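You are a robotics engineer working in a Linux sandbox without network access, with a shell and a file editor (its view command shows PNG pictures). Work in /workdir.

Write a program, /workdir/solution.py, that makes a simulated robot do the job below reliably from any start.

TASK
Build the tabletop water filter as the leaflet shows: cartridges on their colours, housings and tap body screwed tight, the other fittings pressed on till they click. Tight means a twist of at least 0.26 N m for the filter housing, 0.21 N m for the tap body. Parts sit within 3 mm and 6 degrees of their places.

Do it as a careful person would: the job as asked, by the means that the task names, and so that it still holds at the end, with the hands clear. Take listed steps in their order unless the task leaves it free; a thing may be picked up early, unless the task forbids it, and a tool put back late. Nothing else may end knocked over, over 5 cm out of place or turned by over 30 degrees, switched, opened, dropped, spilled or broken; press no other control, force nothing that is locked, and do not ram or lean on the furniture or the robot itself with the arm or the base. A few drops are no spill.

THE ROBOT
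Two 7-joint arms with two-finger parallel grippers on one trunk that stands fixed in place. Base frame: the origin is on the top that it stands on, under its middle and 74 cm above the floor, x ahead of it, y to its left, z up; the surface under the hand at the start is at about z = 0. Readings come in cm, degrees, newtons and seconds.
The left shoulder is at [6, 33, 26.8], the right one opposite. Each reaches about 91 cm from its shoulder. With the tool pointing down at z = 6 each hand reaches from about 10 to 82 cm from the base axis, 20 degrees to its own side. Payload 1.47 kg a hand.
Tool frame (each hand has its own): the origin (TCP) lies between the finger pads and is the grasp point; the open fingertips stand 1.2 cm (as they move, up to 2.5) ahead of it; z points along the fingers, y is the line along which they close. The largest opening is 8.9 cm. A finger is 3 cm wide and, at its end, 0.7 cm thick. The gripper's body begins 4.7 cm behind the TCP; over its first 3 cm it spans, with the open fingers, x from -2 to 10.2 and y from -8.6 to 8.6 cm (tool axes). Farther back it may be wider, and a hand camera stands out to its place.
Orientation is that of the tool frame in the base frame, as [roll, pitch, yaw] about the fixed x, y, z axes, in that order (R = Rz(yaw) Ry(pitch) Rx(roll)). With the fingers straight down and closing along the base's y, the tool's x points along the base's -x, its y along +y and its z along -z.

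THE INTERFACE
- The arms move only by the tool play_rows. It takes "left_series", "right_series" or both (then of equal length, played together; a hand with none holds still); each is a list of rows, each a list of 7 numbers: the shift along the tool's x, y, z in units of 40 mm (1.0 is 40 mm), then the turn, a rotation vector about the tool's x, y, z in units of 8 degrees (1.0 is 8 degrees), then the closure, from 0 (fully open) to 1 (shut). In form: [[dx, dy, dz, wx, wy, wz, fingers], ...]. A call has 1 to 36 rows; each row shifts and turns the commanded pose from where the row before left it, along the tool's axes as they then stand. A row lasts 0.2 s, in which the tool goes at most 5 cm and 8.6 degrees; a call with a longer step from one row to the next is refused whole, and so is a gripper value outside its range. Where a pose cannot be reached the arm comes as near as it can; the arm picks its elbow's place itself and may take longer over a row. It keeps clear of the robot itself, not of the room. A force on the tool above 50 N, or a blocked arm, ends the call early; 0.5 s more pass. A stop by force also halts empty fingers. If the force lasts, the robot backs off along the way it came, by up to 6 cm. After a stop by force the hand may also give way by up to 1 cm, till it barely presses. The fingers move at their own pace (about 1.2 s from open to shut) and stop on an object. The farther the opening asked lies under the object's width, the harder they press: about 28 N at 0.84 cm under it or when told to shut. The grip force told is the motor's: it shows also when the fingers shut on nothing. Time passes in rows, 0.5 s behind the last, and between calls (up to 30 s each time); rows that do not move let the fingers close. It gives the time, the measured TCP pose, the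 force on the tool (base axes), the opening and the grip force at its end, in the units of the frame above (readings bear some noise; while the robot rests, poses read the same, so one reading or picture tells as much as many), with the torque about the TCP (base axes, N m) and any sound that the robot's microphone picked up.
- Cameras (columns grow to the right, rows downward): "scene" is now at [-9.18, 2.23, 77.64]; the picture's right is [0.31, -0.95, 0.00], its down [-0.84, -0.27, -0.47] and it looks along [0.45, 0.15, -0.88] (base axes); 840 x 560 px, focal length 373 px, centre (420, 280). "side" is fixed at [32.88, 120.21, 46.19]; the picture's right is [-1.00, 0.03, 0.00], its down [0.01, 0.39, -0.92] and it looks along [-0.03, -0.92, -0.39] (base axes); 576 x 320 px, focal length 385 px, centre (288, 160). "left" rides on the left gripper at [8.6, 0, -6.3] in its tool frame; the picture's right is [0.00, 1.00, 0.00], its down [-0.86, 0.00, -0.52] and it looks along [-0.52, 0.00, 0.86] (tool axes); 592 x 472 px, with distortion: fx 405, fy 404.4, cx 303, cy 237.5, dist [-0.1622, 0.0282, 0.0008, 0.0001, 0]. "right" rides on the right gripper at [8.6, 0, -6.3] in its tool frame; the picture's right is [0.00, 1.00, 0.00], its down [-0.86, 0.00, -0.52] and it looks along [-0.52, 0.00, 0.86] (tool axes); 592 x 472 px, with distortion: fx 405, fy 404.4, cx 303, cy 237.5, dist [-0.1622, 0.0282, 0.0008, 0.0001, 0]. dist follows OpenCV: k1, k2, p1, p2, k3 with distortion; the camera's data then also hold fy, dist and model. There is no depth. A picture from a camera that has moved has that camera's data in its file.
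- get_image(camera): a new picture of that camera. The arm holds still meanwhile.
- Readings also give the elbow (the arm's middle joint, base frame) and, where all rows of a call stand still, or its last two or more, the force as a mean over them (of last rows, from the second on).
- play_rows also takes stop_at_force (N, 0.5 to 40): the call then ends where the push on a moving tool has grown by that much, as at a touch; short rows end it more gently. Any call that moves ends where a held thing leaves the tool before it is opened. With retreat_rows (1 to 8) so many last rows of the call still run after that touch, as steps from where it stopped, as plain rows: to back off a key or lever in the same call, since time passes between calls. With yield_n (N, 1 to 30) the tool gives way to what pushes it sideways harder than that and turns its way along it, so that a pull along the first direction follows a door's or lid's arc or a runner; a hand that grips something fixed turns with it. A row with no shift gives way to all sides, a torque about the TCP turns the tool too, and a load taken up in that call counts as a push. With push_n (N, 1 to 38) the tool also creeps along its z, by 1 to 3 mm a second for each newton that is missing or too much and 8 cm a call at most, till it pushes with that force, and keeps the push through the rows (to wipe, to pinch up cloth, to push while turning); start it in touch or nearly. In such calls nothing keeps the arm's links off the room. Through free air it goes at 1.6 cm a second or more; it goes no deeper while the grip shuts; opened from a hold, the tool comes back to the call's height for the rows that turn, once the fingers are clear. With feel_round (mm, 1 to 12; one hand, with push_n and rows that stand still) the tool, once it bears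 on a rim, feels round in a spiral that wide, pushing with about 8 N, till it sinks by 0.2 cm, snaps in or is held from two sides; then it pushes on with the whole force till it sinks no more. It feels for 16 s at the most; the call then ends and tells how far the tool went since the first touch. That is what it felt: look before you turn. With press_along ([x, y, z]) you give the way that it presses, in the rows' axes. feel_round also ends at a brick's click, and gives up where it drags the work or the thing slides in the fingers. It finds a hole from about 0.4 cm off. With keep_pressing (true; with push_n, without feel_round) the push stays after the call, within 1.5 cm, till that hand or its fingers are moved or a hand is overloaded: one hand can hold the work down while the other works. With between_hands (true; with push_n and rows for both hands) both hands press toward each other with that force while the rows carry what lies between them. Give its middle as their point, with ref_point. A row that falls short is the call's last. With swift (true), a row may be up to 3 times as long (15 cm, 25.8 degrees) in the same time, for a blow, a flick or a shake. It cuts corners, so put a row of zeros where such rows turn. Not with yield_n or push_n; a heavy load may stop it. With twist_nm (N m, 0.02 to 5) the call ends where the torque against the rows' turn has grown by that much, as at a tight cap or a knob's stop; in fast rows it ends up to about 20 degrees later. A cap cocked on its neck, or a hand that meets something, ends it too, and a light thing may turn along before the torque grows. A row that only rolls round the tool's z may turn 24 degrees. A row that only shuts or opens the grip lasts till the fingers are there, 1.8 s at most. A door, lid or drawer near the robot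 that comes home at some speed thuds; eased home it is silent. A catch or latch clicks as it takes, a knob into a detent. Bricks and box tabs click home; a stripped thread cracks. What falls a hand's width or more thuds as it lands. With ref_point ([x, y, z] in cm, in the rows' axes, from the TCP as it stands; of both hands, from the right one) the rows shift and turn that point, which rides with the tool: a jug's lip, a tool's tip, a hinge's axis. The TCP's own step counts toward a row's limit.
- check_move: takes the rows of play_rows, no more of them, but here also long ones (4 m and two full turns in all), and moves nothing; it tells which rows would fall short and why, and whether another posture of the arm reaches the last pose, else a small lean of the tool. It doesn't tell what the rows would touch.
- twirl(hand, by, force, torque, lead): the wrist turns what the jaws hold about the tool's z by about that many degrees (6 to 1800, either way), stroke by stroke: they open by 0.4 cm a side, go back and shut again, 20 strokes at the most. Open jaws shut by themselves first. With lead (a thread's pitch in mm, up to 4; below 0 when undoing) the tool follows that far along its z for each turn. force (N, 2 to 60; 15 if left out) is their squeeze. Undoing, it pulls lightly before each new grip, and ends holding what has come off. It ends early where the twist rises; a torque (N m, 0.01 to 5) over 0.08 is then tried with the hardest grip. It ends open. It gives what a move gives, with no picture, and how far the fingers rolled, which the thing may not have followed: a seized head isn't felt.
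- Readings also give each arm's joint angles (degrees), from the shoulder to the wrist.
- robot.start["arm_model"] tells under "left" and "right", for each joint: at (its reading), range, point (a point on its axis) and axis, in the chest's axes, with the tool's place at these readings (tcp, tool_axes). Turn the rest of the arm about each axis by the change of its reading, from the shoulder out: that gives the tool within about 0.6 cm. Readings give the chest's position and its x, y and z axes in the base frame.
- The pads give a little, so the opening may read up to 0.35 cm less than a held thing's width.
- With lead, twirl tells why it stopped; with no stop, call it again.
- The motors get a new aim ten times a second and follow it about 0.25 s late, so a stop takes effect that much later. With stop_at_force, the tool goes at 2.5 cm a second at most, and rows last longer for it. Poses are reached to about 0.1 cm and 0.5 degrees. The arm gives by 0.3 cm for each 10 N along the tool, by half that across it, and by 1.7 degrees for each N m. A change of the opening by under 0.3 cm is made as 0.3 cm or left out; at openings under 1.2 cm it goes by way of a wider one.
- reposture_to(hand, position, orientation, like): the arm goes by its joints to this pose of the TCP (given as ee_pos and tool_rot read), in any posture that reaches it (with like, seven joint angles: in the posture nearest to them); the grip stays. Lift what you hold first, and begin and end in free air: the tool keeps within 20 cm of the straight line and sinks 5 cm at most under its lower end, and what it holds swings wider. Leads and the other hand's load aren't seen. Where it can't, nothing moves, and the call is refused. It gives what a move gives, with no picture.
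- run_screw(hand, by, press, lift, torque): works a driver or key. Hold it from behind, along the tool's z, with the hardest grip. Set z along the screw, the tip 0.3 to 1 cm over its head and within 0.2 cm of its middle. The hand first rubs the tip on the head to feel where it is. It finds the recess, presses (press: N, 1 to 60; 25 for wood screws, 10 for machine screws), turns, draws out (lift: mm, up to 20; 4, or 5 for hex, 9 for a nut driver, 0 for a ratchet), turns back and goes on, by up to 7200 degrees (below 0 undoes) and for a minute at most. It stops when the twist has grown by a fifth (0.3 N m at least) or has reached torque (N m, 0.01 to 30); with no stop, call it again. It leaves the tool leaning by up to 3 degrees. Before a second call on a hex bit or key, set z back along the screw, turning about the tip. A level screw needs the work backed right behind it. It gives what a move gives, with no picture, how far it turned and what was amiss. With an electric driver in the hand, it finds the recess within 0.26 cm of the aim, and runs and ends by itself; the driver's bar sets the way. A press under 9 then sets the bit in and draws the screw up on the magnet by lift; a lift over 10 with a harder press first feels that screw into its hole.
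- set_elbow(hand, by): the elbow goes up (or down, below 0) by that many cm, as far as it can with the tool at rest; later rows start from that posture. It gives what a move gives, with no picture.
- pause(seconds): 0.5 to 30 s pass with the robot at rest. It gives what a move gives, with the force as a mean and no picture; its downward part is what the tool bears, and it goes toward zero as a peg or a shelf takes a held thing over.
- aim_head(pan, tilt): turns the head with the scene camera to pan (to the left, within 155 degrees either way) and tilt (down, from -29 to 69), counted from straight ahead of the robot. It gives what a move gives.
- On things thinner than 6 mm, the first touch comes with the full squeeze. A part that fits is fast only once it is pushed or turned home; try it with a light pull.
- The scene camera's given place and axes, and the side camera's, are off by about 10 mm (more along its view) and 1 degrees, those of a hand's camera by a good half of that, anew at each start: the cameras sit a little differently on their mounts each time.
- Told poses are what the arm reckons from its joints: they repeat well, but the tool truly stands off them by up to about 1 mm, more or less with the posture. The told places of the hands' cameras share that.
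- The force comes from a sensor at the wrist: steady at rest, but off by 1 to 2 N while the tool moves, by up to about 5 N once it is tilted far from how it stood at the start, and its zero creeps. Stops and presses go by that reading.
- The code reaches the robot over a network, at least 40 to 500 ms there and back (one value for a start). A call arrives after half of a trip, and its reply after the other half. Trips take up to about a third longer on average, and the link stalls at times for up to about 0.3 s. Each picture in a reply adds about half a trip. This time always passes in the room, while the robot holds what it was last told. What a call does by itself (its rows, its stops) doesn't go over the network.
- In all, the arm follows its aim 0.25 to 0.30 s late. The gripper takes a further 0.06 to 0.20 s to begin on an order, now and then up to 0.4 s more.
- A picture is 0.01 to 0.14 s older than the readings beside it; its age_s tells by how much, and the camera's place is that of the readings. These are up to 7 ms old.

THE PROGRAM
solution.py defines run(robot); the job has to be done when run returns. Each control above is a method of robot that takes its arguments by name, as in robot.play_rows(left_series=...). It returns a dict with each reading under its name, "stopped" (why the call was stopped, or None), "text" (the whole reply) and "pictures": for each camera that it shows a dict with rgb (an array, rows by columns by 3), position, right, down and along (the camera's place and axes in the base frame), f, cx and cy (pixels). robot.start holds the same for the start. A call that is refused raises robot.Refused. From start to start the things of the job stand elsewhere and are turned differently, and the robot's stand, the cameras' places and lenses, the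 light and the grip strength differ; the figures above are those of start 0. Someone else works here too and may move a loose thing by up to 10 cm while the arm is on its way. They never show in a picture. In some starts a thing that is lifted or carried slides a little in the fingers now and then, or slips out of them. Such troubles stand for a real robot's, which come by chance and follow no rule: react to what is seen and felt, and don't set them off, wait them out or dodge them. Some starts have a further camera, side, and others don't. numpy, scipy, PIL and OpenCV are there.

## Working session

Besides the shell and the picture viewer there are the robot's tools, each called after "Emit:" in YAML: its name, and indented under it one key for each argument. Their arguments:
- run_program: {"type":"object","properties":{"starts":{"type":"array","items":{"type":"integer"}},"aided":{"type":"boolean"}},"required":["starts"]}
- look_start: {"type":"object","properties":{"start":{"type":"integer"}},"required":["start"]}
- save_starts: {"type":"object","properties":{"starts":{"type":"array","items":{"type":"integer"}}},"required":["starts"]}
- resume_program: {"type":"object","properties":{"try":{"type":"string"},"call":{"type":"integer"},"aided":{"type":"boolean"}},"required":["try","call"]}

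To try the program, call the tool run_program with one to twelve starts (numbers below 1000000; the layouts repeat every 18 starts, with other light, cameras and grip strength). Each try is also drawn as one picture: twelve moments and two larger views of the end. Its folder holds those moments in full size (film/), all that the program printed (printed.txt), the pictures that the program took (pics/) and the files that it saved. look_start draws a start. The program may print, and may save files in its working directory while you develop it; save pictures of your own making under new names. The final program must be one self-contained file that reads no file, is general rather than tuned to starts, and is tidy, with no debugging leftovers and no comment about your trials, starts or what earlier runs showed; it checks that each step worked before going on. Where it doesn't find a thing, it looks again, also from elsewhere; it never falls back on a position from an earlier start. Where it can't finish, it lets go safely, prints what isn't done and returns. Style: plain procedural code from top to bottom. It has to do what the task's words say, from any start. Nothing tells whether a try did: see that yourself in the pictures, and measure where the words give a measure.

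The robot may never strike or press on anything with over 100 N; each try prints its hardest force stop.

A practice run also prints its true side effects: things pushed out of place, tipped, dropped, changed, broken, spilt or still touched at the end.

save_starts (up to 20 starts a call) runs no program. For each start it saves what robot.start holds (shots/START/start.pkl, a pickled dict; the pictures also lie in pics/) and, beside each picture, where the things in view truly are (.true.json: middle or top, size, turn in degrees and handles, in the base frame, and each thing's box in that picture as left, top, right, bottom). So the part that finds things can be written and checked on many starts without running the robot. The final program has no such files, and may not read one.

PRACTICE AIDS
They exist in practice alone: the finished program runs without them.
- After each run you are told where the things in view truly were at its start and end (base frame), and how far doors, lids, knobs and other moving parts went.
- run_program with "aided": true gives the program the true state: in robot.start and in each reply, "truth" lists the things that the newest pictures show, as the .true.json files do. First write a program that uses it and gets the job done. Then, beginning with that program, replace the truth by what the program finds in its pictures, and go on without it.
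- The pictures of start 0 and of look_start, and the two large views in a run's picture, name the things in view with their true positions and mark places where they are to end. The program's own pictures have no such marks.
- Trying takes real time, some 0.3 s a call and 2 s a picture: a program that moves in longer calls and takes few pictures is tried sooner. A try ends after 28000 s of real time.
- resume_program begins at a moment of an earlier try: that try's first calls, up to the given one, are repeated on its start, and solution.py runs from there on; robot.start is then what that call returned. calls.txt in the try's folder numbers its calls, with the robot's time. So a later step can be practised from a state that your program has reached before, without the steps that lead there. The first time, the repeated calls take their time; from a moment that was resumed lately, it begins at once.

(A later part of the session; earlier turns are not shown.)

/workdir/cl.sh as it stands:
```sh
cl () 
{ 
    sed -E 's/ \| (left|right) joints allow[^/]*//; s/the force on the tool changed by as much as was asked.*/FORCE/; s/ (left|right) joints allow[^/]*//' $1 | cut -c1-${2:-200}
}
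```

```bash
cd /workdir && . ./cl.sh; for s in 42 41 44 31; do echo == $s; cl runs/014_start$s/notes.txt 130 | grep -E '^[0-9]' | grep -E ' (stroke|twist) ' | awk '{ if ($3=="twist") printf " T%s@%s", $4,$5; else {printf "\n"; $1="";$3="";$4=""; printf "%s", $0} }' | cut -c1-170; echo; done; grep -l crack runs/014*/notes.txt; grep -h -E 'wipe|bear' runs/014*/notes.txt
```

```text
== 42

 303   150.2 150.2 0.11 [0.15 -0.04 -0.11] [2.20 -3.90 2.90 0.09 0.09 0.03] False
 313   270.4 420.6 0.29 [-0.24 -0.24 -0.18] [-4.30 -4.80 6.70 0.05 0.26 0.02] False
 324   280.3 700.9 0.49 [-0.18 -0.20 -0.20] [-3.10 -3.80 4.40 0.03 0 0.03] False
 338   280.2 981.1 0.68 [-0.13 -0.17 -0.19] [-4.40 -2.50 5.60 0.08 0.09 0] False
 349   104.2 1085.3 0.79 [0.15 -0.23 -0.11] [-1.20 1.00 2.00 0.02 0.04 -0.42] True T0.39@-5.90
 380   150.0 150.0 0.08 [0.13 -0.09 -0.08] [1.50 -1.90 3.40 0.14 0.08 0.05] False
 390   279.6 429.6 0.30 [-0.07 -0.03 -0.22] [0.50 0.20 5.90 0.11 0.05 0.05] False
 401   279.8 709.4 0.52 [-0.06 -0.04 -0.22] [1.10 -1.70 3.80 0.12 0.06 0.05] False
 415   280.0 989.4 0.71 [-0.13 -0.10 -0.19] [0.50 -0.80 4.60 0.28 0.12 0.04] False
 425   97.0 1086.4 0.84 [0.01 -0.14 -0.13] [-0.70 1.10 0.90 -0.64 0.14 -0.16] True T0.39@-19.2
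 483   150.0 150.0 0.12 [0.03 -0.08 -0.12] [0.50 -0.80 5.10 0.19 0.04 0.04] False
 494   280.0 430.0 0.30 [-0.05 -0.05 -0.18] [1.30 -0.60 5.50 0.16 0.09 0.02] False
 504   280.0 710.0 0.53 [-0.09 -0.01 -0.23] [1.00 -0.70 4.50 0.10 0.05 0.03] False
 518   280.2 990.2 0.74 [-0.08 -0.02 -0.21] [-0.10 -0.40 5.60 0.08 -0.16 0.02] False
 528   96.4 1086.6 0.81 [0.02 -0.06 -0.07] [0.70 0.20 0.80 -0.31 0.18 -0.47] True T0.01@-27.1 T0.58@-28.8

== 41

 329   150.2 150.2 0.11 [0.10 -0.08 -0.11] [-1.10 1.60 5.90 0.03 0.05 0.03] False
 341   280.0 430.2 0.36 [-0.07 -0.03 -0.25] [-5.00 2.50 6.30 0 0.03 0.04] False
 352   279.9 710.1 0.54 [-0.01 0.01 -0.18] [-0.80 1.10 3.30 0.03 0.07 0.05] False
 366   269.8 979.9 0.76 [-0.01 -0.02 -0.22] [-1.30 1.30 6.20 0.01 0.12 0.03] False
 377   107.4 1087.3 0.82 [-0.02 -0.02 -0.06] [0 0.60 1.90 -0.19 0.12 -0.68] True T0.56@-15.1
 411   150.0 150.0 0.10 [0 -0.01 -0.10] [1.40 -1.20 3.50 0.14 0.08 0.04] False
 421   279.8 429.8 0.30 [-0.16 -0.10 -0.20] [-0.30 0.70 6.10 0.09 0.06 0.04] False
 432   280.3 710.1 0.54 [-0.17 -0.03 -0.24] [-1.20 -0.10 6.40 0.37 0.04 0.03] False
 447   280.2 990.3 0.74 [-0.09 -0.06 -0.20] [0.50 0.50 5.60 -0.18 0.26 0.01] False
 458   96.4 1086.7 0.84 [0 -0.18 -0.10] [-0.80 1.20 0.60 -0.03 -0.07 -0.71] True T0.53@-24.6
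 519   159.8 159.8 0.10 [0.09 -0.12 -0.10] [-1.40 2.90 6.50 0.07 0.05 0.03] False
 530   270.2 430.0 0.29 [-0.04 -0.03 -0.19] [-0.30 0.80 5.10 0.31 -0.04 0.01] False
 541   280.2 710.2 0.50 [-0.07 -0.05 -0.21] [-2.00 -1.30 4.70 0.34 0.01 0.03] False
 556   280.3 990.5 0.78 [-0.05 -0.04 -0.28] [-2.80 1.90 7.00 0.19 0.05 -0.04] False
 566   96.0 1086.5 0.84 [0.07 -0.13 -0.06] [0.90 -0.90 2.50 0.29 -0.01 -0.41] True T0.50@-24.9

== 44

 311   150.1 150.1 0.11 [0.03 -0.03 -0.11] [1.50 -1.50 3.70 0.08 0.11 0.05] False
 322   280.4 430.5 0.29 [-0.26 -0.15 -0.18] [-3.30 -0.90 6.90 0.10 0.07 0.04] False
 332   280.3 710.8 0.47 [-0.26 -0.18 -0.18] [-4.10 -0.90 7.00 0.07 0.08 0.05] False
 347   280.5 991.3 0.66 [-0.17 -0.13 -0.19] [-2.60 -1.80 6.40 0.06 0.16 -0.01] False
 358   95.1 1086.4 0.76 [0.07 -0.24 -0.10] [-2.80 1.70 1.20 -0.42 0.08 -0.14] True T0.26@-15.8 T0.24@-16.7 T-0.11@-17.5 T0.24@-19.1 T0.48@-19.8
 395   160.3 160.3 0.11 [0.13 -0.08 -0.11] [0.90 -0.30 5.00 0.08 0.07 0.03] False
 406   270.0 430.3 0.31 [-0.12 -0.05 -0.20] [1.00 -0.20 5.00 0.09 0.08 0.05] False
 417   280.3 710.6 0.50 [-0.11 -0.07 -0.19] [-0.90 0.20 6.20 0.08 0.08 0.03] False
 432   280.1 990.7 0.70 [-0.10 -0.07 -0.20] [0.10 0 6.20 -0.14 0.07 -0.04] False
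 443   95.7 1086.4 0.78 [0.02 -0.11 -0.08] [-0.80 0.60 2.00 0.31 0.12 -0.68] True T0.64@-15.8
 500   149.8 149.8 0.09 [0 -0.03 -0.09] [1.50 -1.90 3.60 0.12 0.03 0.05] False
 511   280.1 429.9 0.31 [-0.06 -0.06 -0.22] [0.70 -1.10 4.90 0.12 0.05 0.04] False
 522   280.1 710.0 0.48 [-0.11 0 -0.17] [-1.70 1.40 7.20 0.12 0.07 0.03] False
 537   280.3 990.3 0.69 [-0.15 -0.06 -0.21] [-0.40 2.40 4.00 -0.63 0.17 0.04] False
 547   97.1 1087.4 0.77 [0 -0.05 -0.08] [0.10 1.60 1.70 -0.32 0.18 -0.56] True T0.65@-26.1

== 31

 371   159.9 159.9 0.11 [-0.01 -0.09 -0.11] [1.40 4.90 2.80 0.09 0.18 0.02] False
 381   219.8 379.7 0.26 [-0.15 0.20 -0.15] [1.10 10.3 3.40 -0.06 0.15 0.03] False
 391   229.7 609.4 0.42 [-0.14 0.18 -0.16] [-0.10 4.90 3.20 -0.01 0.18 0.05] False
 404   229.8 839.2 0.58 [-0.15 0.16 -0.16] [-0.60 3.50 3.70 -0.13 0.28 0.04] False
 418   230.1 1069.3 0.78 [-0.11 0.14 -0.20] [-1.80 0 3.60 0.18 0.18 0.02] False
 426   16.9 1089.3 0.81 [0.15 -0.15 -0.03] [1.30 -5.90 4.20 -0.42 0.23 -0.12] True T0.22@140.9 T0.23@140.0 T0.16@139.4 T0.23@138.5 T0.17@137.7 T0.26@136.5 T0.61@136.0

63 137 bear ring right -0.14 0
64 138 wipe [-1.90 -3.30 8.10 -0.03 0.09 0.01]
102 194 bear ring right -0.23 15.0
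103 195 wipe [-2.90 -3.10 4.40 -0.09 0.06 -0.01]
```

```bash
cd /workdir && wc -l src/*.py && cat src/10_head.py src/20_arm.py
```

```text
   101 src/10_head.py
   155 src/20_arm.py
   265 src/30_move.py
   146 src/40_shapes.py
   243 src/50_see.py
   187 src/60_find.py
   126 src/65_room.py
   284 src/70_plan.py
   103 src/75_survey.py
   383 src/80_handle.py
   116 src/90_job.py
  2109 total
"""Builds the tabletop water filter as its leaflet shows.

Lengths are in cm and angles in degrees. Poses are 4 x 4 matrices in the robot's base frame.
"""
import time
from contextlib import suppress
from functools import lru_cache
from itertools import islice, pairwise, product

import cv2
import numpy as np
from scipy.spatial.transform import Rotation

HANDS = ("left", "right")
SIDE = {"left": 1, "right": -1}
OTHER = {"left": "right", "right": "left"}
FULL_OPEN = 8.89
UP = np.array([0.0, 0.0, 1.0])

S = {}  # all that the program knows at the moment


class Trouble(Exception):
    """A step did not work."""


class Moved(Exception):
    """A thing was seen to lie otherwise than was thought."""


class Lost(Exception):
    """A thing is neither in the fingers nor where it was."""


class Halt(Exception):
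    """To go on might do harm."""


# ---------------------------------------------------------------- poses

def turn(axis, degrees):
    """The pose that turns about an axis through the origin."""
    x, y, z = np.asarray(axis, float) / np.linalg.norm(axis)
    k = np.array([[0, -z, y], [z, 0, -x], [-y, x, 0]])
    pose = np.eye(4)
    pose[:3, :3] += np.sin(np.radians(degrees)) * k + (1 - np.cos(np.radians(degrees))) * k @ k
    return pose


def shift(x, y, z):
    pose = np.eye(4)
    pose[:3, 3] = x, y, z
    return pose


def placed(x, y, z, yaw=0.0):
    return shift(x, y, z) @ turn(UP, yaw)


def raised(pose, height, slant=UP):
    return shift(*(height * slant)) @ pose


def inverse(pose):
    back = np.eye(4)
    back[:3, :3] = pose[:3, :3].T
    back[:3, 3] = -pose[:3, :3].T @ pose[:3, 3]
    return back


def carry(pose, points):
    return points @ pose[:3, :3].T + pose[:3, 3]


def nudged(pose, change):
    """The pose shifted by change[:3] and turned by the rotation vector change[3:], in its own axes."""
    step = shift(*change[:3])
    step[:3, :3] = cv2.Rodrigues(np.radians(np.asarray(change[3:], float)))[0]
    return pose @ step


def turn_vector(matrix):
    return np.degrees(cv2.Rodrigues(np.ascontiguousarray(matrix[:3, :3]))[0].ravel())


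def wrap(degrees):
    return (degrees + 180) % 360 - 180


def bearing(vector):
    return np.degrees(np.arctan2(vector[1], vector[0]))


def heading(degrees):
    return np.array([np.cos(np.radians(degrees)), np.sin(np.radians(degrees)), 0.0])


def pointing_down(point, yaw, tilt=0.0):
    """A tool pose with the camera's side toward yaw; tilt lifts that side."""
    return placed(*point, yaw) @ turn((0, 1, 0), -tilt) @ np.diag([1.0, -1.0, -1.0, 1.0])


# ---------------------------------------------------------------- the robot's shape

def read_pose(hand):
    pose = shift(*S["reading"][hand + "_ee_pos"])
    pose[:3, :3] = Rotation.from_euler("xyz", S["reading"][hand + "_tool_rot"], degrees=True).as_matrix()
    return pose


def tool(hand):
    """The tool's pose: by the newest picture if nothing has moved since, or else as read."""
    return S["fine"][hand] if hand in S["fine"] else read_pose(hand)


def joints(hand):
    return np.array(S["reading"][hand + "_joint angles"], float)


def opening(hand):
    return S["reading"][hand + "_opening"]


def felt(hand):
    """The force and the torque on the tool, beyond what was read when it was last tared."""
    return np.r_[S["reading"][hand + "_contact_force"], S["reading"][hand + "_torque"]] - S[hand]["zero"]


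def tare(hand):
    S[hand]["zero"] = S[hand]["zero"] + felt(hand)


def fingertip(width):
    """How far the fingertips stand ahead of the TCP at this opening."""
    return np.sqrt(5.5 ** 2 - (width / 2 - 0.9) ** 2) - 3.0


def learn_arms(start):
    for hand in HANDS:
        model = start["arm_model"][hand]
        chest = np.array(start["chest position"], float)
        axes = np.array(model["axis"], float)
        axes /= np.linalg.norm(axes, axis=1)[:, None]
        rest = shift(*(model["tcp"] + chest))
        rest[:3, :3] = Rotation.from_matrix(np.array(model["tool_axes"]).T).as_matrix()
        cross = np.array([[[0, -z, y], [z, 0, -x], [-y, x, 0]] for x, y, z in axes])
        S[hand] = {"at": np.array(model["at"]), "range": np.array(model["range"]), "rest": rest,
                   "points": np.array(model["point"]) + chest, "axes": axes, "cross": cross,
                   "grip": FULL_OPEN, "load": None, "zero": np.zeros(6), "mount": MOUNT, "bias": np.eye(4),
                   "finger margin": 90, "white": np.array([1.03, 1, 0.96], np.float32)}
    S["margin"] = MARGINS[0]
    choose_park(PARKS[0])


def forward(hand, angles):
    """The tool's pose and each joint's point and axis at these joint angles."""
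    arm = S[hand]
    change = np.radians(angles - arm["at"])[:, None, None]
    turns = np.eye(3) + np.sin(change) * arm["cross"] + (1 - np.cos(change)) * (arm["cross"] @ arm["cross"])
    steps = np.zeros((7, 4, 4))
    steps[:, :3, :3], steps[:, 3, 3] = turns, 1
    steps[:, :3, 3] = arm["points"] - np.einsum("nij,nj->ni", turns, arm["points"])
    for k in range(1, 7):
        steps[k] = steps[k - 1] @ steps[k]
    points = np.einsum("nij,nj->ni", steps[:, :3, :3], arm["points"]) + steps[:, :3, 3]
    return steps[6] @ arm["rest"], points, np.einsum("nij,nj->ni", steps[:, :3, :3], arm["axes"])


def solve(hand, angles, goal, rounds=6):
    """The joint angles nearest to the given ones that reach the goal, or None."""
    for _ in range(rounds):
        pose, points, axes = forward(hand, angles)
        miss = np.r_[(goal[:3, 3] - pose[:3, 3]) / 30, np.radians(turn_vector(goal @ inverse(pose)))]
        size = np.linalg.norm(miss)
        if size < 0.004:
            return angles
        arms = (pose[:3, 3] - points) / 30
        sweep = axes[:, [1, 2, 0]] * arms[:, [2, 0, 1]] - axes[:, [2, 0, 1]] * arms[:, [1, 2, 0]]
        jacobian = np.hstack([sweep, axes])
        step = jacobian @ np.linalg.solve(jacobian.T @ jacobian + 5e-4 * np.eye(6), miss)
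        angles = angles + np.degrees(step * min(1, 0.5 / np.abs(step).max()))
    return None


def joint_margin(hand, angles):
    low, high = S[hand]["range"].T
    return min((angles - low).min(), (high - angles).min())


def arm_balls(hand, angles):
    """Balls (x, y, z, radius) that hold the arm: 5 for the column, 4 for the shoulder, 7 to the elbow, 9 to the flange."""
    pose, points, axes = forward(hand, angles)
    shoulder, elbow, wrist = points[1], points[3], points[4]
    upper = (points[2] - shoulder) / np.linalg.norm(points[2] - shoulder)
    fore = axes[4] * np.sign(axes[4] @ (wrist - elbow))
    bulge = -SIDE[hand] * axes[1]
    balls = [(shoulder - UP * 20.8, 7.5), (shoulder - (1.5, 0, 20.3), 7.3), (shoulder - UP * 14.5, 6.7),
             (shoulder - UP * 9.5, 6.7), (shoulder - UP * 4.5, 6.9), (shoulder, 5.8),
             (shoulder + 7 * bulge, 6.0), (shoulder + 8 * bulge + 7 * upper, 5.5),
             (shoulder + 6 * bulge + 13 * upper, 5.5)]
    balls += [(shoulder + k * upper, 5.5) for k in (12, 18, 24)]
    balls += [(elbow + k * axes[3], 5.5) for k in (-5, 0, 5)] + [(wrist - 30 * fore, 5.5)]
    balls += [(wrist - k * fore, 5.0) for k in (24, 18, 12, 6, 0)]
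    balls += [((wrist + pose[:3, 3] - 24.7 * pose[:3, 2]) / 2, 5.0)]
    balls += [(pose[:3, 3] - k * pose[:3, 2], 4.4) for k in (25, 20, 15)]
    return pose, np.array([[*centre, radius] for centre, radius in balls])


MARGINS = (2.2, 0, -0.8, -3)  # extra room from the arms: by choice, at need, at the least, and to get out of a tight spot
MAST = np.array([[0, 0, 2, 6.8], [0, 0, 6, 6.5], [0, 0, 10, 6.0], [5, 0, 10.5, 3.5]]
                + [[-0.15 * k, 0, 11 + k, 3.5] for k in range(5, 66, 5)], float)


@lru_cache(maxsize=200)
def gripper_points(width):
    """Points on the gripper's skin in the tool frame: those of the fingers, and those of the rest."""
    tip, half = fingertip(width), width / 2
    fingers = [(x, side * (half + out), tip - back)
               for back, thick in ((0, 0.7), (0.8, 1.45), (1.7, 1.45), (2.6, 1.45), (3.5, 1.45), (4.4, 1.45))
               for x in (-1.5, -0.75, 0, 0.75, 1.5) for out in (0, thick) for side in (-1, 1)]
    swing = np.radians(54.15) - np.arcsin((half - 0.9) / 5.5)
    heel, knee = np.array([half + 1.45, tip - 4.4]), np.array([3.5 + 5.3 * np.cos(swing), 5.3 * np.sin(swing) - 8.95])
    rest = [(x, side * y, z) for part in np.linspace(1 / 6, 1, 6) for y, z in [heel + part * (knee - heel)]
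            for x in np.array([-1, 0, 1]) * (1.5 if part < 0.7 else 0.9) for side in (-1, 1)]
    rest += [(x, y, -5.0) for x in (-1.8, 0, 1.8) for y in np.linspace(-5.2, 5.2, 7)]
    for z, wide, long in ((-7.7, 2.4, 5.4), (-9.5, 3.3, 5.2), (-12, 3.9, 4.6)):
        rest += [(wide * np.cos(a), long * np.sin(a), z) for a in np.radians(np.arange(0, 360, 22.5))]
    rest += [(x, y, z) for x, z in ((6.9, -5.9), (9.0, -4.65), (10.3, -6.7), (8.2, -8.0), (-5.5, -10.5), (-5.5, -14.5))
             for y in (-1.4, 0, 1.4)]
    rest += [(x, 0, z) for x, z in ((6.5, -9.5), (5.0, -11.0))]
    return np.array(fingers, float), np.array(rest, float)


def hand_points(width, load=None):
    return np.vstack(gripper_points(width) + (() if load is None else (load,)))


def standing_balls(hand, angles):
    """Balls round an arm that stands still, with its gripper."""
    pose, balls = arm_balls(hand, angles)
    spots = np.array([(0, 0, -9, 5), (0, 5, -5, 4), (0, -5, -5, 4), (0, 4, 0, 2.5), (0, -4, 0, 2.5), (9, 0, -7, 3)], float)
    moving = np.vstack([balls[5:], np.c_[carry(pose, spots[:, :3]), spots[:, 3]]])
    return np.vstack([balls[:5], moving + (0, 0, 0, S["margin"])])


def self_gap(hand, angles, points, others):
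    """The least distance of the arm and the given tool points from the rest of the robot, and the arm's balls."""
    pose, balls = arm_balls(hand, angles)
    skin = carry(pose, points)
    fixed = np.vstack([others, balls[:5], balls[5:12] + (0, 0, 0, 0.7 * S["margin"])])
    gap = (np.linalg.norm(skin[:, None] - fixed[:, :3], axis=2) - fixed[:, 3]).min()
    for moving, still in ((balls[9:], others), (balls[19:], balls[:9])):
        apart = np.linalg.norm(moving[:, None, :3] - still[:, :3], axis=2) - moving[:, 3:] - still[:, 3]
        gap = min(gap, apart.min())
    return gap, balls
```

```bash
cd /workdir && cat src/30_move.py src/40_shapes.py
```

```text
# ---------------------------------------------------------------- moving

CELL, MAP_CORNER, MAP_SHAPE = 0.25, np.array([-60.0, -120.0]), (640, 960)
TRAVEL_HEIGHT = 12.5  # what travels stays above every loose thing
ROLL_LIMIT = 165  # of the last joint
PARKS = (115, 160)  # bearings at which an idle arm's shoulder bulges away from the middle of the table


def cells(points):
    index = ((points[..., :2] - MAP_CORNER) / CELL).astype(int)
    return np.clip(index[..., 0], 0, MAP_SHAPE[0] - 1), np.clip(index[..., 1], 0, MAP_SHAPE[1] - 1)


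def widened(heights, margin):
    size = 2 * int(round(margin / CELL)) + 1
    return cv2.dilate(heights, cv2.getStructuringElement(cv2.MORPH_ELLIPSE, (size, size)))


def headroom(heights, points):
    """How far the points stay above the height map at the least (over the last axis of a stack)."""
    return (points[..., 2] - heights[cells(points)]).min(axis=-1)


def polar(hand, pose):
    """A pose as bearing and distance from the shoulder, height, lean (two numbers) and yaw, both from the bearing."""
    offset = pose[:3, 3] - S[hand]["points"][1]
    local = turn(UP, -bearing(offset)) @ pose
    lean = np.cross(-UP, local[:3, 2])
    angle = np.degrees(np.arctan2(np.linalg.norm(lean), -local[2, 2]))
    lean *= angle / max(np.linalg.norm(lean), 1e-9)
    yaw = bearing((nudged(np.eye(4), np.r_[0, 0, 0, -lean]) @ local)[:3, 0])
    return np.array([bearing(offset), np.hypot(*offset[:2]), pose[2, 3], lean[0], lean[1], yaw])


def from_polar(hand, values):
    around, distance, height, lean_x, lean_y, yaw = values
    x, y, _ = S[hand]["points"][1] + distance * heading(around)
    return nudged(placed(x, y, height, around), (0, 0, 0, lean_x, lean_y, 0)) @ pointing_down((0, 0, 0), yaw)


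def rows_apart(start, goal, step=4.9):
    return max(np.linalg.norm((goal - start)[:3, 3]) / step, np.linalg.norm(turn_vector(inverse(start) @ goal)) / 8.4)


def line(start, goal, step=4.9):
    """Poses on the straight way to the goal, a row apart."""
    way, rotation = goal[:3, 3] - start[:3, 3], turn_vector(inverse(start) @ goal)
    count = int(rows_apart(start, goal, step)) + 1
    return [shift(*(way * k / count)) @ nudged(start, np.r_[0, 0, 0, rotation * k / count])
            for k in range(1, count + 1)]


def through(start, corners):
    """Poses on the straight ways from corner to corner, a row apart."""
    poses = [start]
    for corner in corners:
        if np.abs(corner - poses[-1]).max() > 1e-3:
            poses += line(poses[-1], corner)
    return poses[1:]


def roll_sense(hand):
    """1 where the last joint turns the tool about its z, -1 where against it."""
    return np.sign(S[hand]["axes"][6] @ S[hand]["rest"][:3, 2])


def lean(pose):
    return np.degrees(np.arccos(np.clip(-pose[2, 2], -1, 1)))


def posture(hand, pose):
    """The joint angles that put the tool at the pose with the elbow up, or None."""
    angles, place = np.array([0, 0, 0, 100.0, 0, 80, 0]), polar(hand, pose)
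    if place[1] > 84:
        return None
    home = polar(hand, forward(hand, angles)[0])
    angles[0] = np.sign(S[hand]["axes"][0][2]) * wrap(place[0] - home[0])
    angles[6] = roll_sense(hand) * home[5]
    for part in (0.5, 1):
        angles = solve(hand, angles, from_polar(hand, [place[0], *(home + part * (place - home))[1:5], 0]), 12)
        if angles is None:
            return None
    angles[6] = wrap(angles[6] + turn_vector(inverse(forward(hand, angles)[0]) @ pose)[2] * roll_sense(hand))
    return angles if abs(angles[6]) < ROLL_LIMIT else None


def is_clear(hand, angles, points, others, room):
    """Whether the arm keeps off its joints' ends, the rest of the robot and the room."""
    if angles is None or joint_margin(hand, angles) < 6:
        return False
    apart, balls = self_gap(hand, angles, points[::3], others)
    return apart > 1 + min(S["margin"], 0) and headroom(room["widest"], balls[12:, :3] - balls[12:, 3:] * UP) > 0.5


def follow(hand, angles, poses, points, others, room):
    """The joint angles after rows through the poses, or None where the arm cannot go or would touch something."""
    for pose in poses:
        angles = None if angles is None else solve(hand, angles, pose)
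        if not is_clear(hand, angles, points, others, room):
            return None
    return angles


def rest_of_robot(hand):
    return np.vstack([MAST, standing_balls(OTHER[hand], joints(OTHER[hand]))])


def lacking_height(pose, points, room, floor):
    """How far the tool has to be raised to be above the floor and well above all that is under it."""
    skin = carry(pose, points)
    return max(2.2 - headroom(room["wide"], skin), floor - skin[:, 2].min())


def exits(pose, points, room, extra):
    """The ways from a pose to the height of travel, as corners: straight up, or first back along a leaning tool."""
    ways = [[pose]]
    for lift in sorted({max(1.5 - headroom(room["roomy"], carry(pose, points)), 0), 0}, reverse=True):
        back = line(raised(pose, lift), raised(pose, lift) @ shift(0, 0, -11), 1)
        if lean(pose) > 10 and all(headroom(room["roomy"], carry(spot, points)) > 0.5 for spot in back):
            ways.append([pose, raised(pose, lift), back[-1]])
    return [way + [raised(way[-1], max(lacking_height(way[-1], points, room, TRAVEL_HEIGHT) + extra, 0))] for way in ways]


def sweep(stops, step):
    """Joint angles on the even way from stop to stop, at most step apart."""
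    return [angles for first, last in pairwise(stops)
            for angles in np.linspace(first, last, int(np.abs((last - first) * (1, 1, 1, 1, 1, 1, 0.4)).max() / step) + 2)[1:]]


def route(hand, start, angles, goal, points, room, others):
    """A free way to the goal: poses up, stops in joint angles, poses down, and the angles at its end; or None."""
    if np.linalg.norm((goal - start)[:2, 3]) < 6 and np.linalg.norm(turn_vector(inverse(start) @ goal)) < 35:
        level = line(raised(start, max(goal[2, 3] - start[2, 3], 0)), raised(goal, max(start[2, 3] - goal[2, 3], 0)), 1)
        lift = max(0.8 - min(headroom(room["near"], carry(pose, points)) for pose in level), 0)
        poses = through(start, [raised(start, level[0][2, 3] + lift - start[2, 3]), raised(level[-1], lift), goal])
        end = follow(hand, angles, poses, points, others, room)
        if end is not None:
            return poses, [], [], end
    for extra in (0.5, 5, 12):
        for out, into in product(exits(start, points, room, extra), exits(goal, points, room, extra)):
            up, down = through(start, out), through(into[-1], into[::-1])
            first, last = follow(hand, angles, up, points, others, room), posture(hand, into[-1])
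            end = follow(hand, last, down, points, others, room)
            if first is None or end is None:
                continue
            for stops in ([first, last], [first, np.r_[first[0], last[1:]], last], [first, np.r_[last[0], first[1:]], last]):
                if all(lacking_height(forward(hand, angles)[0], points, room, TRAVEL_HEIGHT) < 0.7
                       and is_clear(hand, angles, points, others, room) for angles in sweep(stops, 6)):
                    return up, stops, down, end
    return None


def command(name, **arguments):
    """Calls one of the robot's controls and keeps its readings."""
    try:
        S["reading"], S["fine"] = getattr(S["robot"], name)(**arguments), {}
    except S["robot"].Refused as refusal:
        raise Trouble("a move was refused: %s" % refusal) from None
    S["heard"] += str(S["reading"].get("heard") or "")
    if "left the tool" in (S["reading"].get("stopped") or ""):
        raise Lost("it has slipped out of the fingers")
    return S["reading"]


def rows_through(start, poses, width):
    rows = []
    for pose in poses:
        step = inverse(start) @ pose
        closure = np.clip(1 - width / FULL_OPEN, 0, 1)
        rows.append([float(value) for value in (*step[:3, 3] / 4, *turn_vector(step) / 8, closure)])
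        start = pose
    return rows


def play(hand, poses, **options):
    """Takes the tool through the poses; returns why it stopped early, or None."""
    for first in range(0, len(poses), 34):
        part = poses[first:first + 34]
        part = line(tool(hand), part[0], 4.98) + part[1:]
        reply = command("play_rows", **{hand + "_series": rows_through(tool(hand), part, S[hand]["grip"])}, **options)
        if reply["stopped"]:
            return reply["stopped"]
    return None


def check_free(hand, stopped):
    """Checks that a move through free air has met nothing."""
    if stopped:
        S["bumps"] += 1
        raise (Halt if S["bumps"] > 2 else Trouble)("the %s arm has met something" % hand)


def go(hand, poses):
    if poses:
        check_free(hand, play(hand, poses + poses[-1:]))
        if np.linalg.norm(tool(hand)[:3, 3] - poses[-1][:3, 3]) > 0.6:
            raise Trouble("the %s hand did not get there" % hand)


def swing(hand, angles, halvings=3):
    """Takes the arm by its joints to the angles; in shorter swings if the robot finds no way for a long one."""
    pose = forward(hand, angles)[0]
    rotation = Rotation.from_matrix(pose[:3, :3]).as_euler("xyz", degrees=True)
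    try:
        reply = command("reposture_to", hand=hand, position=pose[:3, 3].tolist(), orientation=rotation.tolist(),
                        like=angles.tolist())
    except Trouble:
        if not halvings:
            raise
        for stop in ((joints(hand) + angles) / 2, angles):
            swing(hand, stop, halvings - 1)
    else:
        check_free(hand, reply["stopped"])


def tool_points(hand):
    return hand_points(max(S[hand]["grip"], opening(hand)), S[hand]["load"])


def free_way(hand, goal, margins=MARGINS):
    """A route from where the arm is, with the first of the margins that allows one."""
    for S["margin"] in margins:
        way = route(hand, tool(hand), joints(hand), goal, tool_points(hand), S["room"], rest_of_robot(hand))
        if way:
            return way
    return None


def park_pose(hand):
    return from_polar(hand, [SIDE[hand] * S["park"], 42, 44, 0, 0, 0])


def choose_park(around):
    S["park"] = around
    for hand in HANDS:
        S[hand]["parked"] = posture(hand, park_pose(hand))


def travel(hand, goal, detour=True):
    """Takes the tool to the goal through free air: in rows if the posture stays good that way, or else by joints."""
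    way = free_way(hand, goal)
    if way is None and detour:
        park(hand)
        way = free_way(hand, goal)
    if way is None:
        raise Trouble("no free way for the %s hand" % hand)
    up, stops, down, end = way
    corners = [tool(hand)] + up
    for pose, beyond in pairwise(forward(hand, angles)[0] for angles in sweep(stops, 1)):
        corners += [pose] if rows_apart(corners[-1], beyond) > 1 else []
    poses = through(tool(hand), corners + [forward(hand, last)[0] for last in stops[-1:]] + down)
    by_rows = follow(hand, joints(hand), poses, tool_points(hand), rest_of_robot(hand), S["room"])
    if not stops or by_rows is not None and np.abs(by_rows - end).max() < 20:
        return go(hand, poses)
    go(hand, up)
    for angles in sweep(stops, 80):
        swing(hand, angles)
    go(hand, down)


def park(hand):
    """Takes the arm out of the way."""
    if np.linalg.norm(tool(hand)[:3, 3] - park_pose(hand)[:3, 3]) > 2:
        travel(hand, park_pose(hand), False)

# ---------------------------------------------------------------- the shapes of things
# A solid is (colour, corner points, core line); a shape is a set of convex solids.

def rod(colour, start, end, radius, end_radius=None, sides=36):
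    start, end = np.array(start, float), np.array(end, float)
    axis = (end - start) / np.linalg.norm(end - start)
    across = np.cross(axis, (0, 1, 0) if abs(axis[1]) < 0.9 else (1, 0, 0))
    across /= np.linalg.norm(across)
    angles = np.arange(sides)[:, None] * 2 * np.pi / sides
    circle = np.cos(angles) * across + np.sin(angles) * np.cross(axis, across)
    return colour, np.vstack([start + radius * circle, end + (end_radius or radius) * circle]), (start, end)


def lathe(*sections, at=(0, 0)):
    """Upright round solids, each given as (colour, bottom, top, radius[, radius at the top])."""
    return [rod(colour, (*at, bottom), (*at, top), *radii) for colour, bottom, top, *radii in sections]


def block(colour, low, high):
    corners = np.array([(x, y, z) for x in (low[0], high[0]) for y in (low[1], high[1]) for z in (low[2], high[2])], float)
    middle, half = corners.mean(axis=0), np.ptp(corners, axis=0) / 2
    along = np.where(half == half.max(), half - np.median(half), 0)
    return colour, corners, (middle - along, middle + along)


def hoop(colour, inner, outer, bottom, top, at=(0, 0), count=12):
    solids = []
    for k in range(count):
        rays = np.array([heading(360 * (k + part) / count) for part in np.linspace(0, 1, 4)])
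        corners = np.vstack([rays * radius + (*at, z) for radius in (inner, outer) for z in (bottom, top)])
        solids.append((colour, corners, (corners[0], corners[3])))
    return solids


def frame(colour, length, width, wall, bottom, top, at=(0, 0)):
    (x, y), a, b = at, length / 2, width / 2
    return ([block(colour, (x - a, y + k, bottom), (x + a, y + k + wall, top)) for k in (-b, b - wall)]
            + [block(colour, (x + k, y - b, bottom), (x + k + wall, y + b, top)) for k in (-a, a - wall)])


def beneath(solid, depth):
    """The solid, to be drawn before whatever stands on it."""
    return solid[0], solid[1], (np.array([0.0, 0.0, -depth]), np.array([0.0, 0.0, -depth - 1]))


def shape(solids):
    points = np.vstack([solid[1] for solid in solids])
    ends = np.cumsum([len(solid[1]) for solid in solids])
    middle = (points.min(axis=0) + points.max(axis=0)) / 2
    return {"points": points, "spans": list(zip(np.r_[0, ends[:-1]], ends)), "middle": middle,
            "colours": [solid[0] for solid in solids], "cores": np.array([solid[2] for solid in solids], float),
            "radius": np.linalg.norm(points - middle, axis=1).max()}


def cartridge_shape(colour, pleats):
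    return shape(lathe(("hole", -0.01, 0, 0.65), (colour, 0, 1.4, 1.9), (pleats, 1.4, 7.6, 1.8),
                       (colour, 7.6, 9.2, 1.9), ("hole", 9.2, 9.21, 0.65)))


def elbow_shape(colour):
    return shape(lathe(("hole", -0.01, 0, 0.55), (colour, 0, 3.1, 0.9), (colour, 3.1, 3.4, 0.9, 0.65))
                 + [rod(colour, (0, -0.6, 2.5), (0, -1.9, 2.5), 0.7), rod("white", (0, -1.9, 2.5), (0, -2.2, 2.5), 0.6)])


def spout_shape():
    bend = [(3.35 - 3.35 * np.cos(a), 0, 6.85 + 3.35 * np.sin(a)) for a in np.radians(np.arange(0, 181, 15))]
    path = [(0, 0, 2.6)] + bend + [(6.7, 0, 6.15)]
    return shape(lathe(("chrome", 0, 2.2, 0.95), ("chrome", 2.2, 2.6, 0.95, 0.6))
                 + [rod("chrome", a, b, 0.6, sides=16) for a, b in zip(path, path[1:])]
                 + lathe(("black", 5.1, 6.15, 0.65), at=(6.7, 0)))


TOP, DECK = 3.8, 3.75  # heights of the base's marks and of its deck
SOCKETS = {"yellow": (-11.9, 3.3), "black": (-3.4, 3.3), "green": (5.1, 3.3)}
STUBS = {"red": (-13.9, -4.2), "orange": (-9.4, -4.2), "grey": (-4.4, -4.2), "blue": (0.6, -4.2), "pink": (12.93, 3.3)}
STUD, WELL_FRAME = (5.6, -4.2), (12.3, -4.02)
PEGS = [(4.0, 8.45), (-9.0, 8.55), (-9.0, -0.4), (-9.55, -8.4), (-4.05, -8.4)]  # on the right tray; the first bears the spout


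def base_marks():
    solids = []
    for colour, at in STUBS.items():
        solids += [beneath(lathe((colour, TOP, TOP + 0.02, 1.19), at=at)[0], 100)]
        solids += lathe(("white", TOP, TOP + 1.2, 0.5), ("white", TOP + 1.2, TOP + 1.32, 0.5, 0.4), at=at)
    for colour, (x, y) in SOCKETS.items():
        solids += [beneath(block(colour, (x - 2.98, -0.94, TOP), (x + 2.98, 0.14, TOP + 0.02)), 100),
                   beneath(lathe((colour, TOP, TOP + 0.05, 2.1), at=(x, y))[0], 100)]
        solids += hoop("white", 2.1, 2.34, TOP, TOP + 1.3, (x, y))
        solids += lathe((colour, TOP, TOP + 2.15, 0.6), (colour, TOP + 2.15, TOP + 2.35, 0.6, 0.4), at=(x, y))
    return (solids + lathe(("yellow", TOP, TOP + 1.55, 0.58), at=STUD)
            + frame("deck", 7.4, 6.4, 0.3, TOP, TOP + 0.5, WELL_FRAME))


def tray_shape(fittings):
    corners = np.array([(*(heading(a)[:2] * 1.3 + np.sign(heading(a)[:2]) * 11.35), z)
                        for a in np.arange(5, 360, 10) for z in (0, 0.5)])
    rim = [beneath(solid, 100) for solid in frame("tray", 25.1, 25.1, 0.4, 0.5, 0.8)]
    return shape([beneath(("tray", corners, None), 200)] + rim + fittings)


def grid_shape(bottom):
    slits = [block("hole", (x - 0.15, -2.0, 1.19), (x + 0.15, 2.0, 1.2)) for x in np.arange(-2.35, 2.4, 0.67)]
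    return shape([beneath(block("black", (-2.9, -2.4, bottom), (2.9, 2.4, 1.2)), 50)] + [beneath(slit, 25) for slit in slits]
                 + lathe(("black", 1.2, 2.55, 0.65), ("rim", 2.55, 2.56, 0.6), at=(2.1, 0)))


def finger_shape(width):
    tip, solids = fingertip(width) - 0.2, []
    for side in (-1, 1):
        for colour, back, thick, ahead in (("finger", 3.8, 0.72, 0), ("deck", 7.0, 1.1, 0.9), ("deck", 9.0, 3.5, 4.5)):
            inner, outer = sorted((side * width / 2, side * (width / 2 + thick)))
            solids.append(block(colour, (-1.45, inner, tip - back), (1.45, outer, tip - ahead)))
    return shape(solids)


SHAPES = {
    "base": shape([beneath(block("deck", (-16.4, -7.7, 0), (16.6, 7.3, DECK)), 200)] + base_marks()),
    "marks": shape(base_marks()),
    "socket": shape(lathe(("white", 0.4, 1.35, 2.3))),
    "ring tray": tray_shape([block("tray", (-11.8, y - 0.25, 0.5), (11.8, y + 0.25, 1.2)) for y in (-10.05, -7.65)]),
    "peg tray": tray_shape([block("tray", (6.45, y - 0.25, 0.5), (11.05, y + 0.25, 1.2)) for y in (-9.7, -8.1)]
                           + lathe(("grey", 0.5, 5.55, 0.69), at=(10.7, 8.55))
                           + [lathe(("grey", 0.5, 1.55, 0.48), at=at)[0] for at in PEGS]),
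    "ring": shape(hoop("red", 2.49, 2.8, 0, 0.42, count=24)),
    "yellow cartridge": cartridge_shape("yellow", "pleats"),
    "black cartridge": cartridge_shape("black", "black"),
    "green cartridge": cartridge_shape("green", "pleats"),
    "housing": shape(lathe(("blue", 0, 1.35, 2.78), ("clear", 1.35, 7.3, 2.7), ("blue", 7.3, 9.65, 2.8),
                           ("blue", 9.65, 10.2, 2.8, 2.1))),
    "drip well": shape(frame("grey", 6.6, 5.6, 0.3, 0, 1.7) + frame("rim", 6.55, 5.55, 0.25, 1.7, 1.78)
                       + [beneath(block("grey", (-3.3, -2.8, 0), (3.3, 2.8, 0.2)), 50)]),
    "tap washer": shape(lathe(("black", 0, 0.6, 1.9), ("hole", 0.6, 0.61, 0.68))),
    "mineral cartridge": shape(lathe(("hole", -0.01, 0, 0.52), ("pink", 0, 2.4, 1.6), ("white", 2.4, 6.4, 1.61),
                                     ("pink", 6.4, 7.8, 1.6), ("pink", 7.8, 8.4, 1.6, 1.07))),
    "drip grid": grid_shape(0),
    "seated drip grid": grid_shape(1.18),
    "tap body": shape(lathe(("hole", -0.01, 0, 0.7), ("chrome", 0, 4.6, 1.4), ("chrome", 4.6, 5.0, 1.4, 1.0),
                            ("yellow", 5.0, 6.3, 0.5))),
    "flow knob": shape(lathe(("hole", -0.01, 0, 0.52), ("blue", 0, 2.0, 1.4), ("blue", 2.0, 2.2, 1.4, 1.15))),
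    "gauge": shape(lathe(("hole", -0.01, 0, 0.52), ("yellow", 0, 1.8, 0.88), ("chrome", 1.8, 3.38, 2.0),
                         ("white", 3.38, 3.4, 1.88))),
    "orange elbow": elbow_shape("orange"),
    "red elbow": elbow_shape("red"),
    "spout": spout_shape(),
}
```

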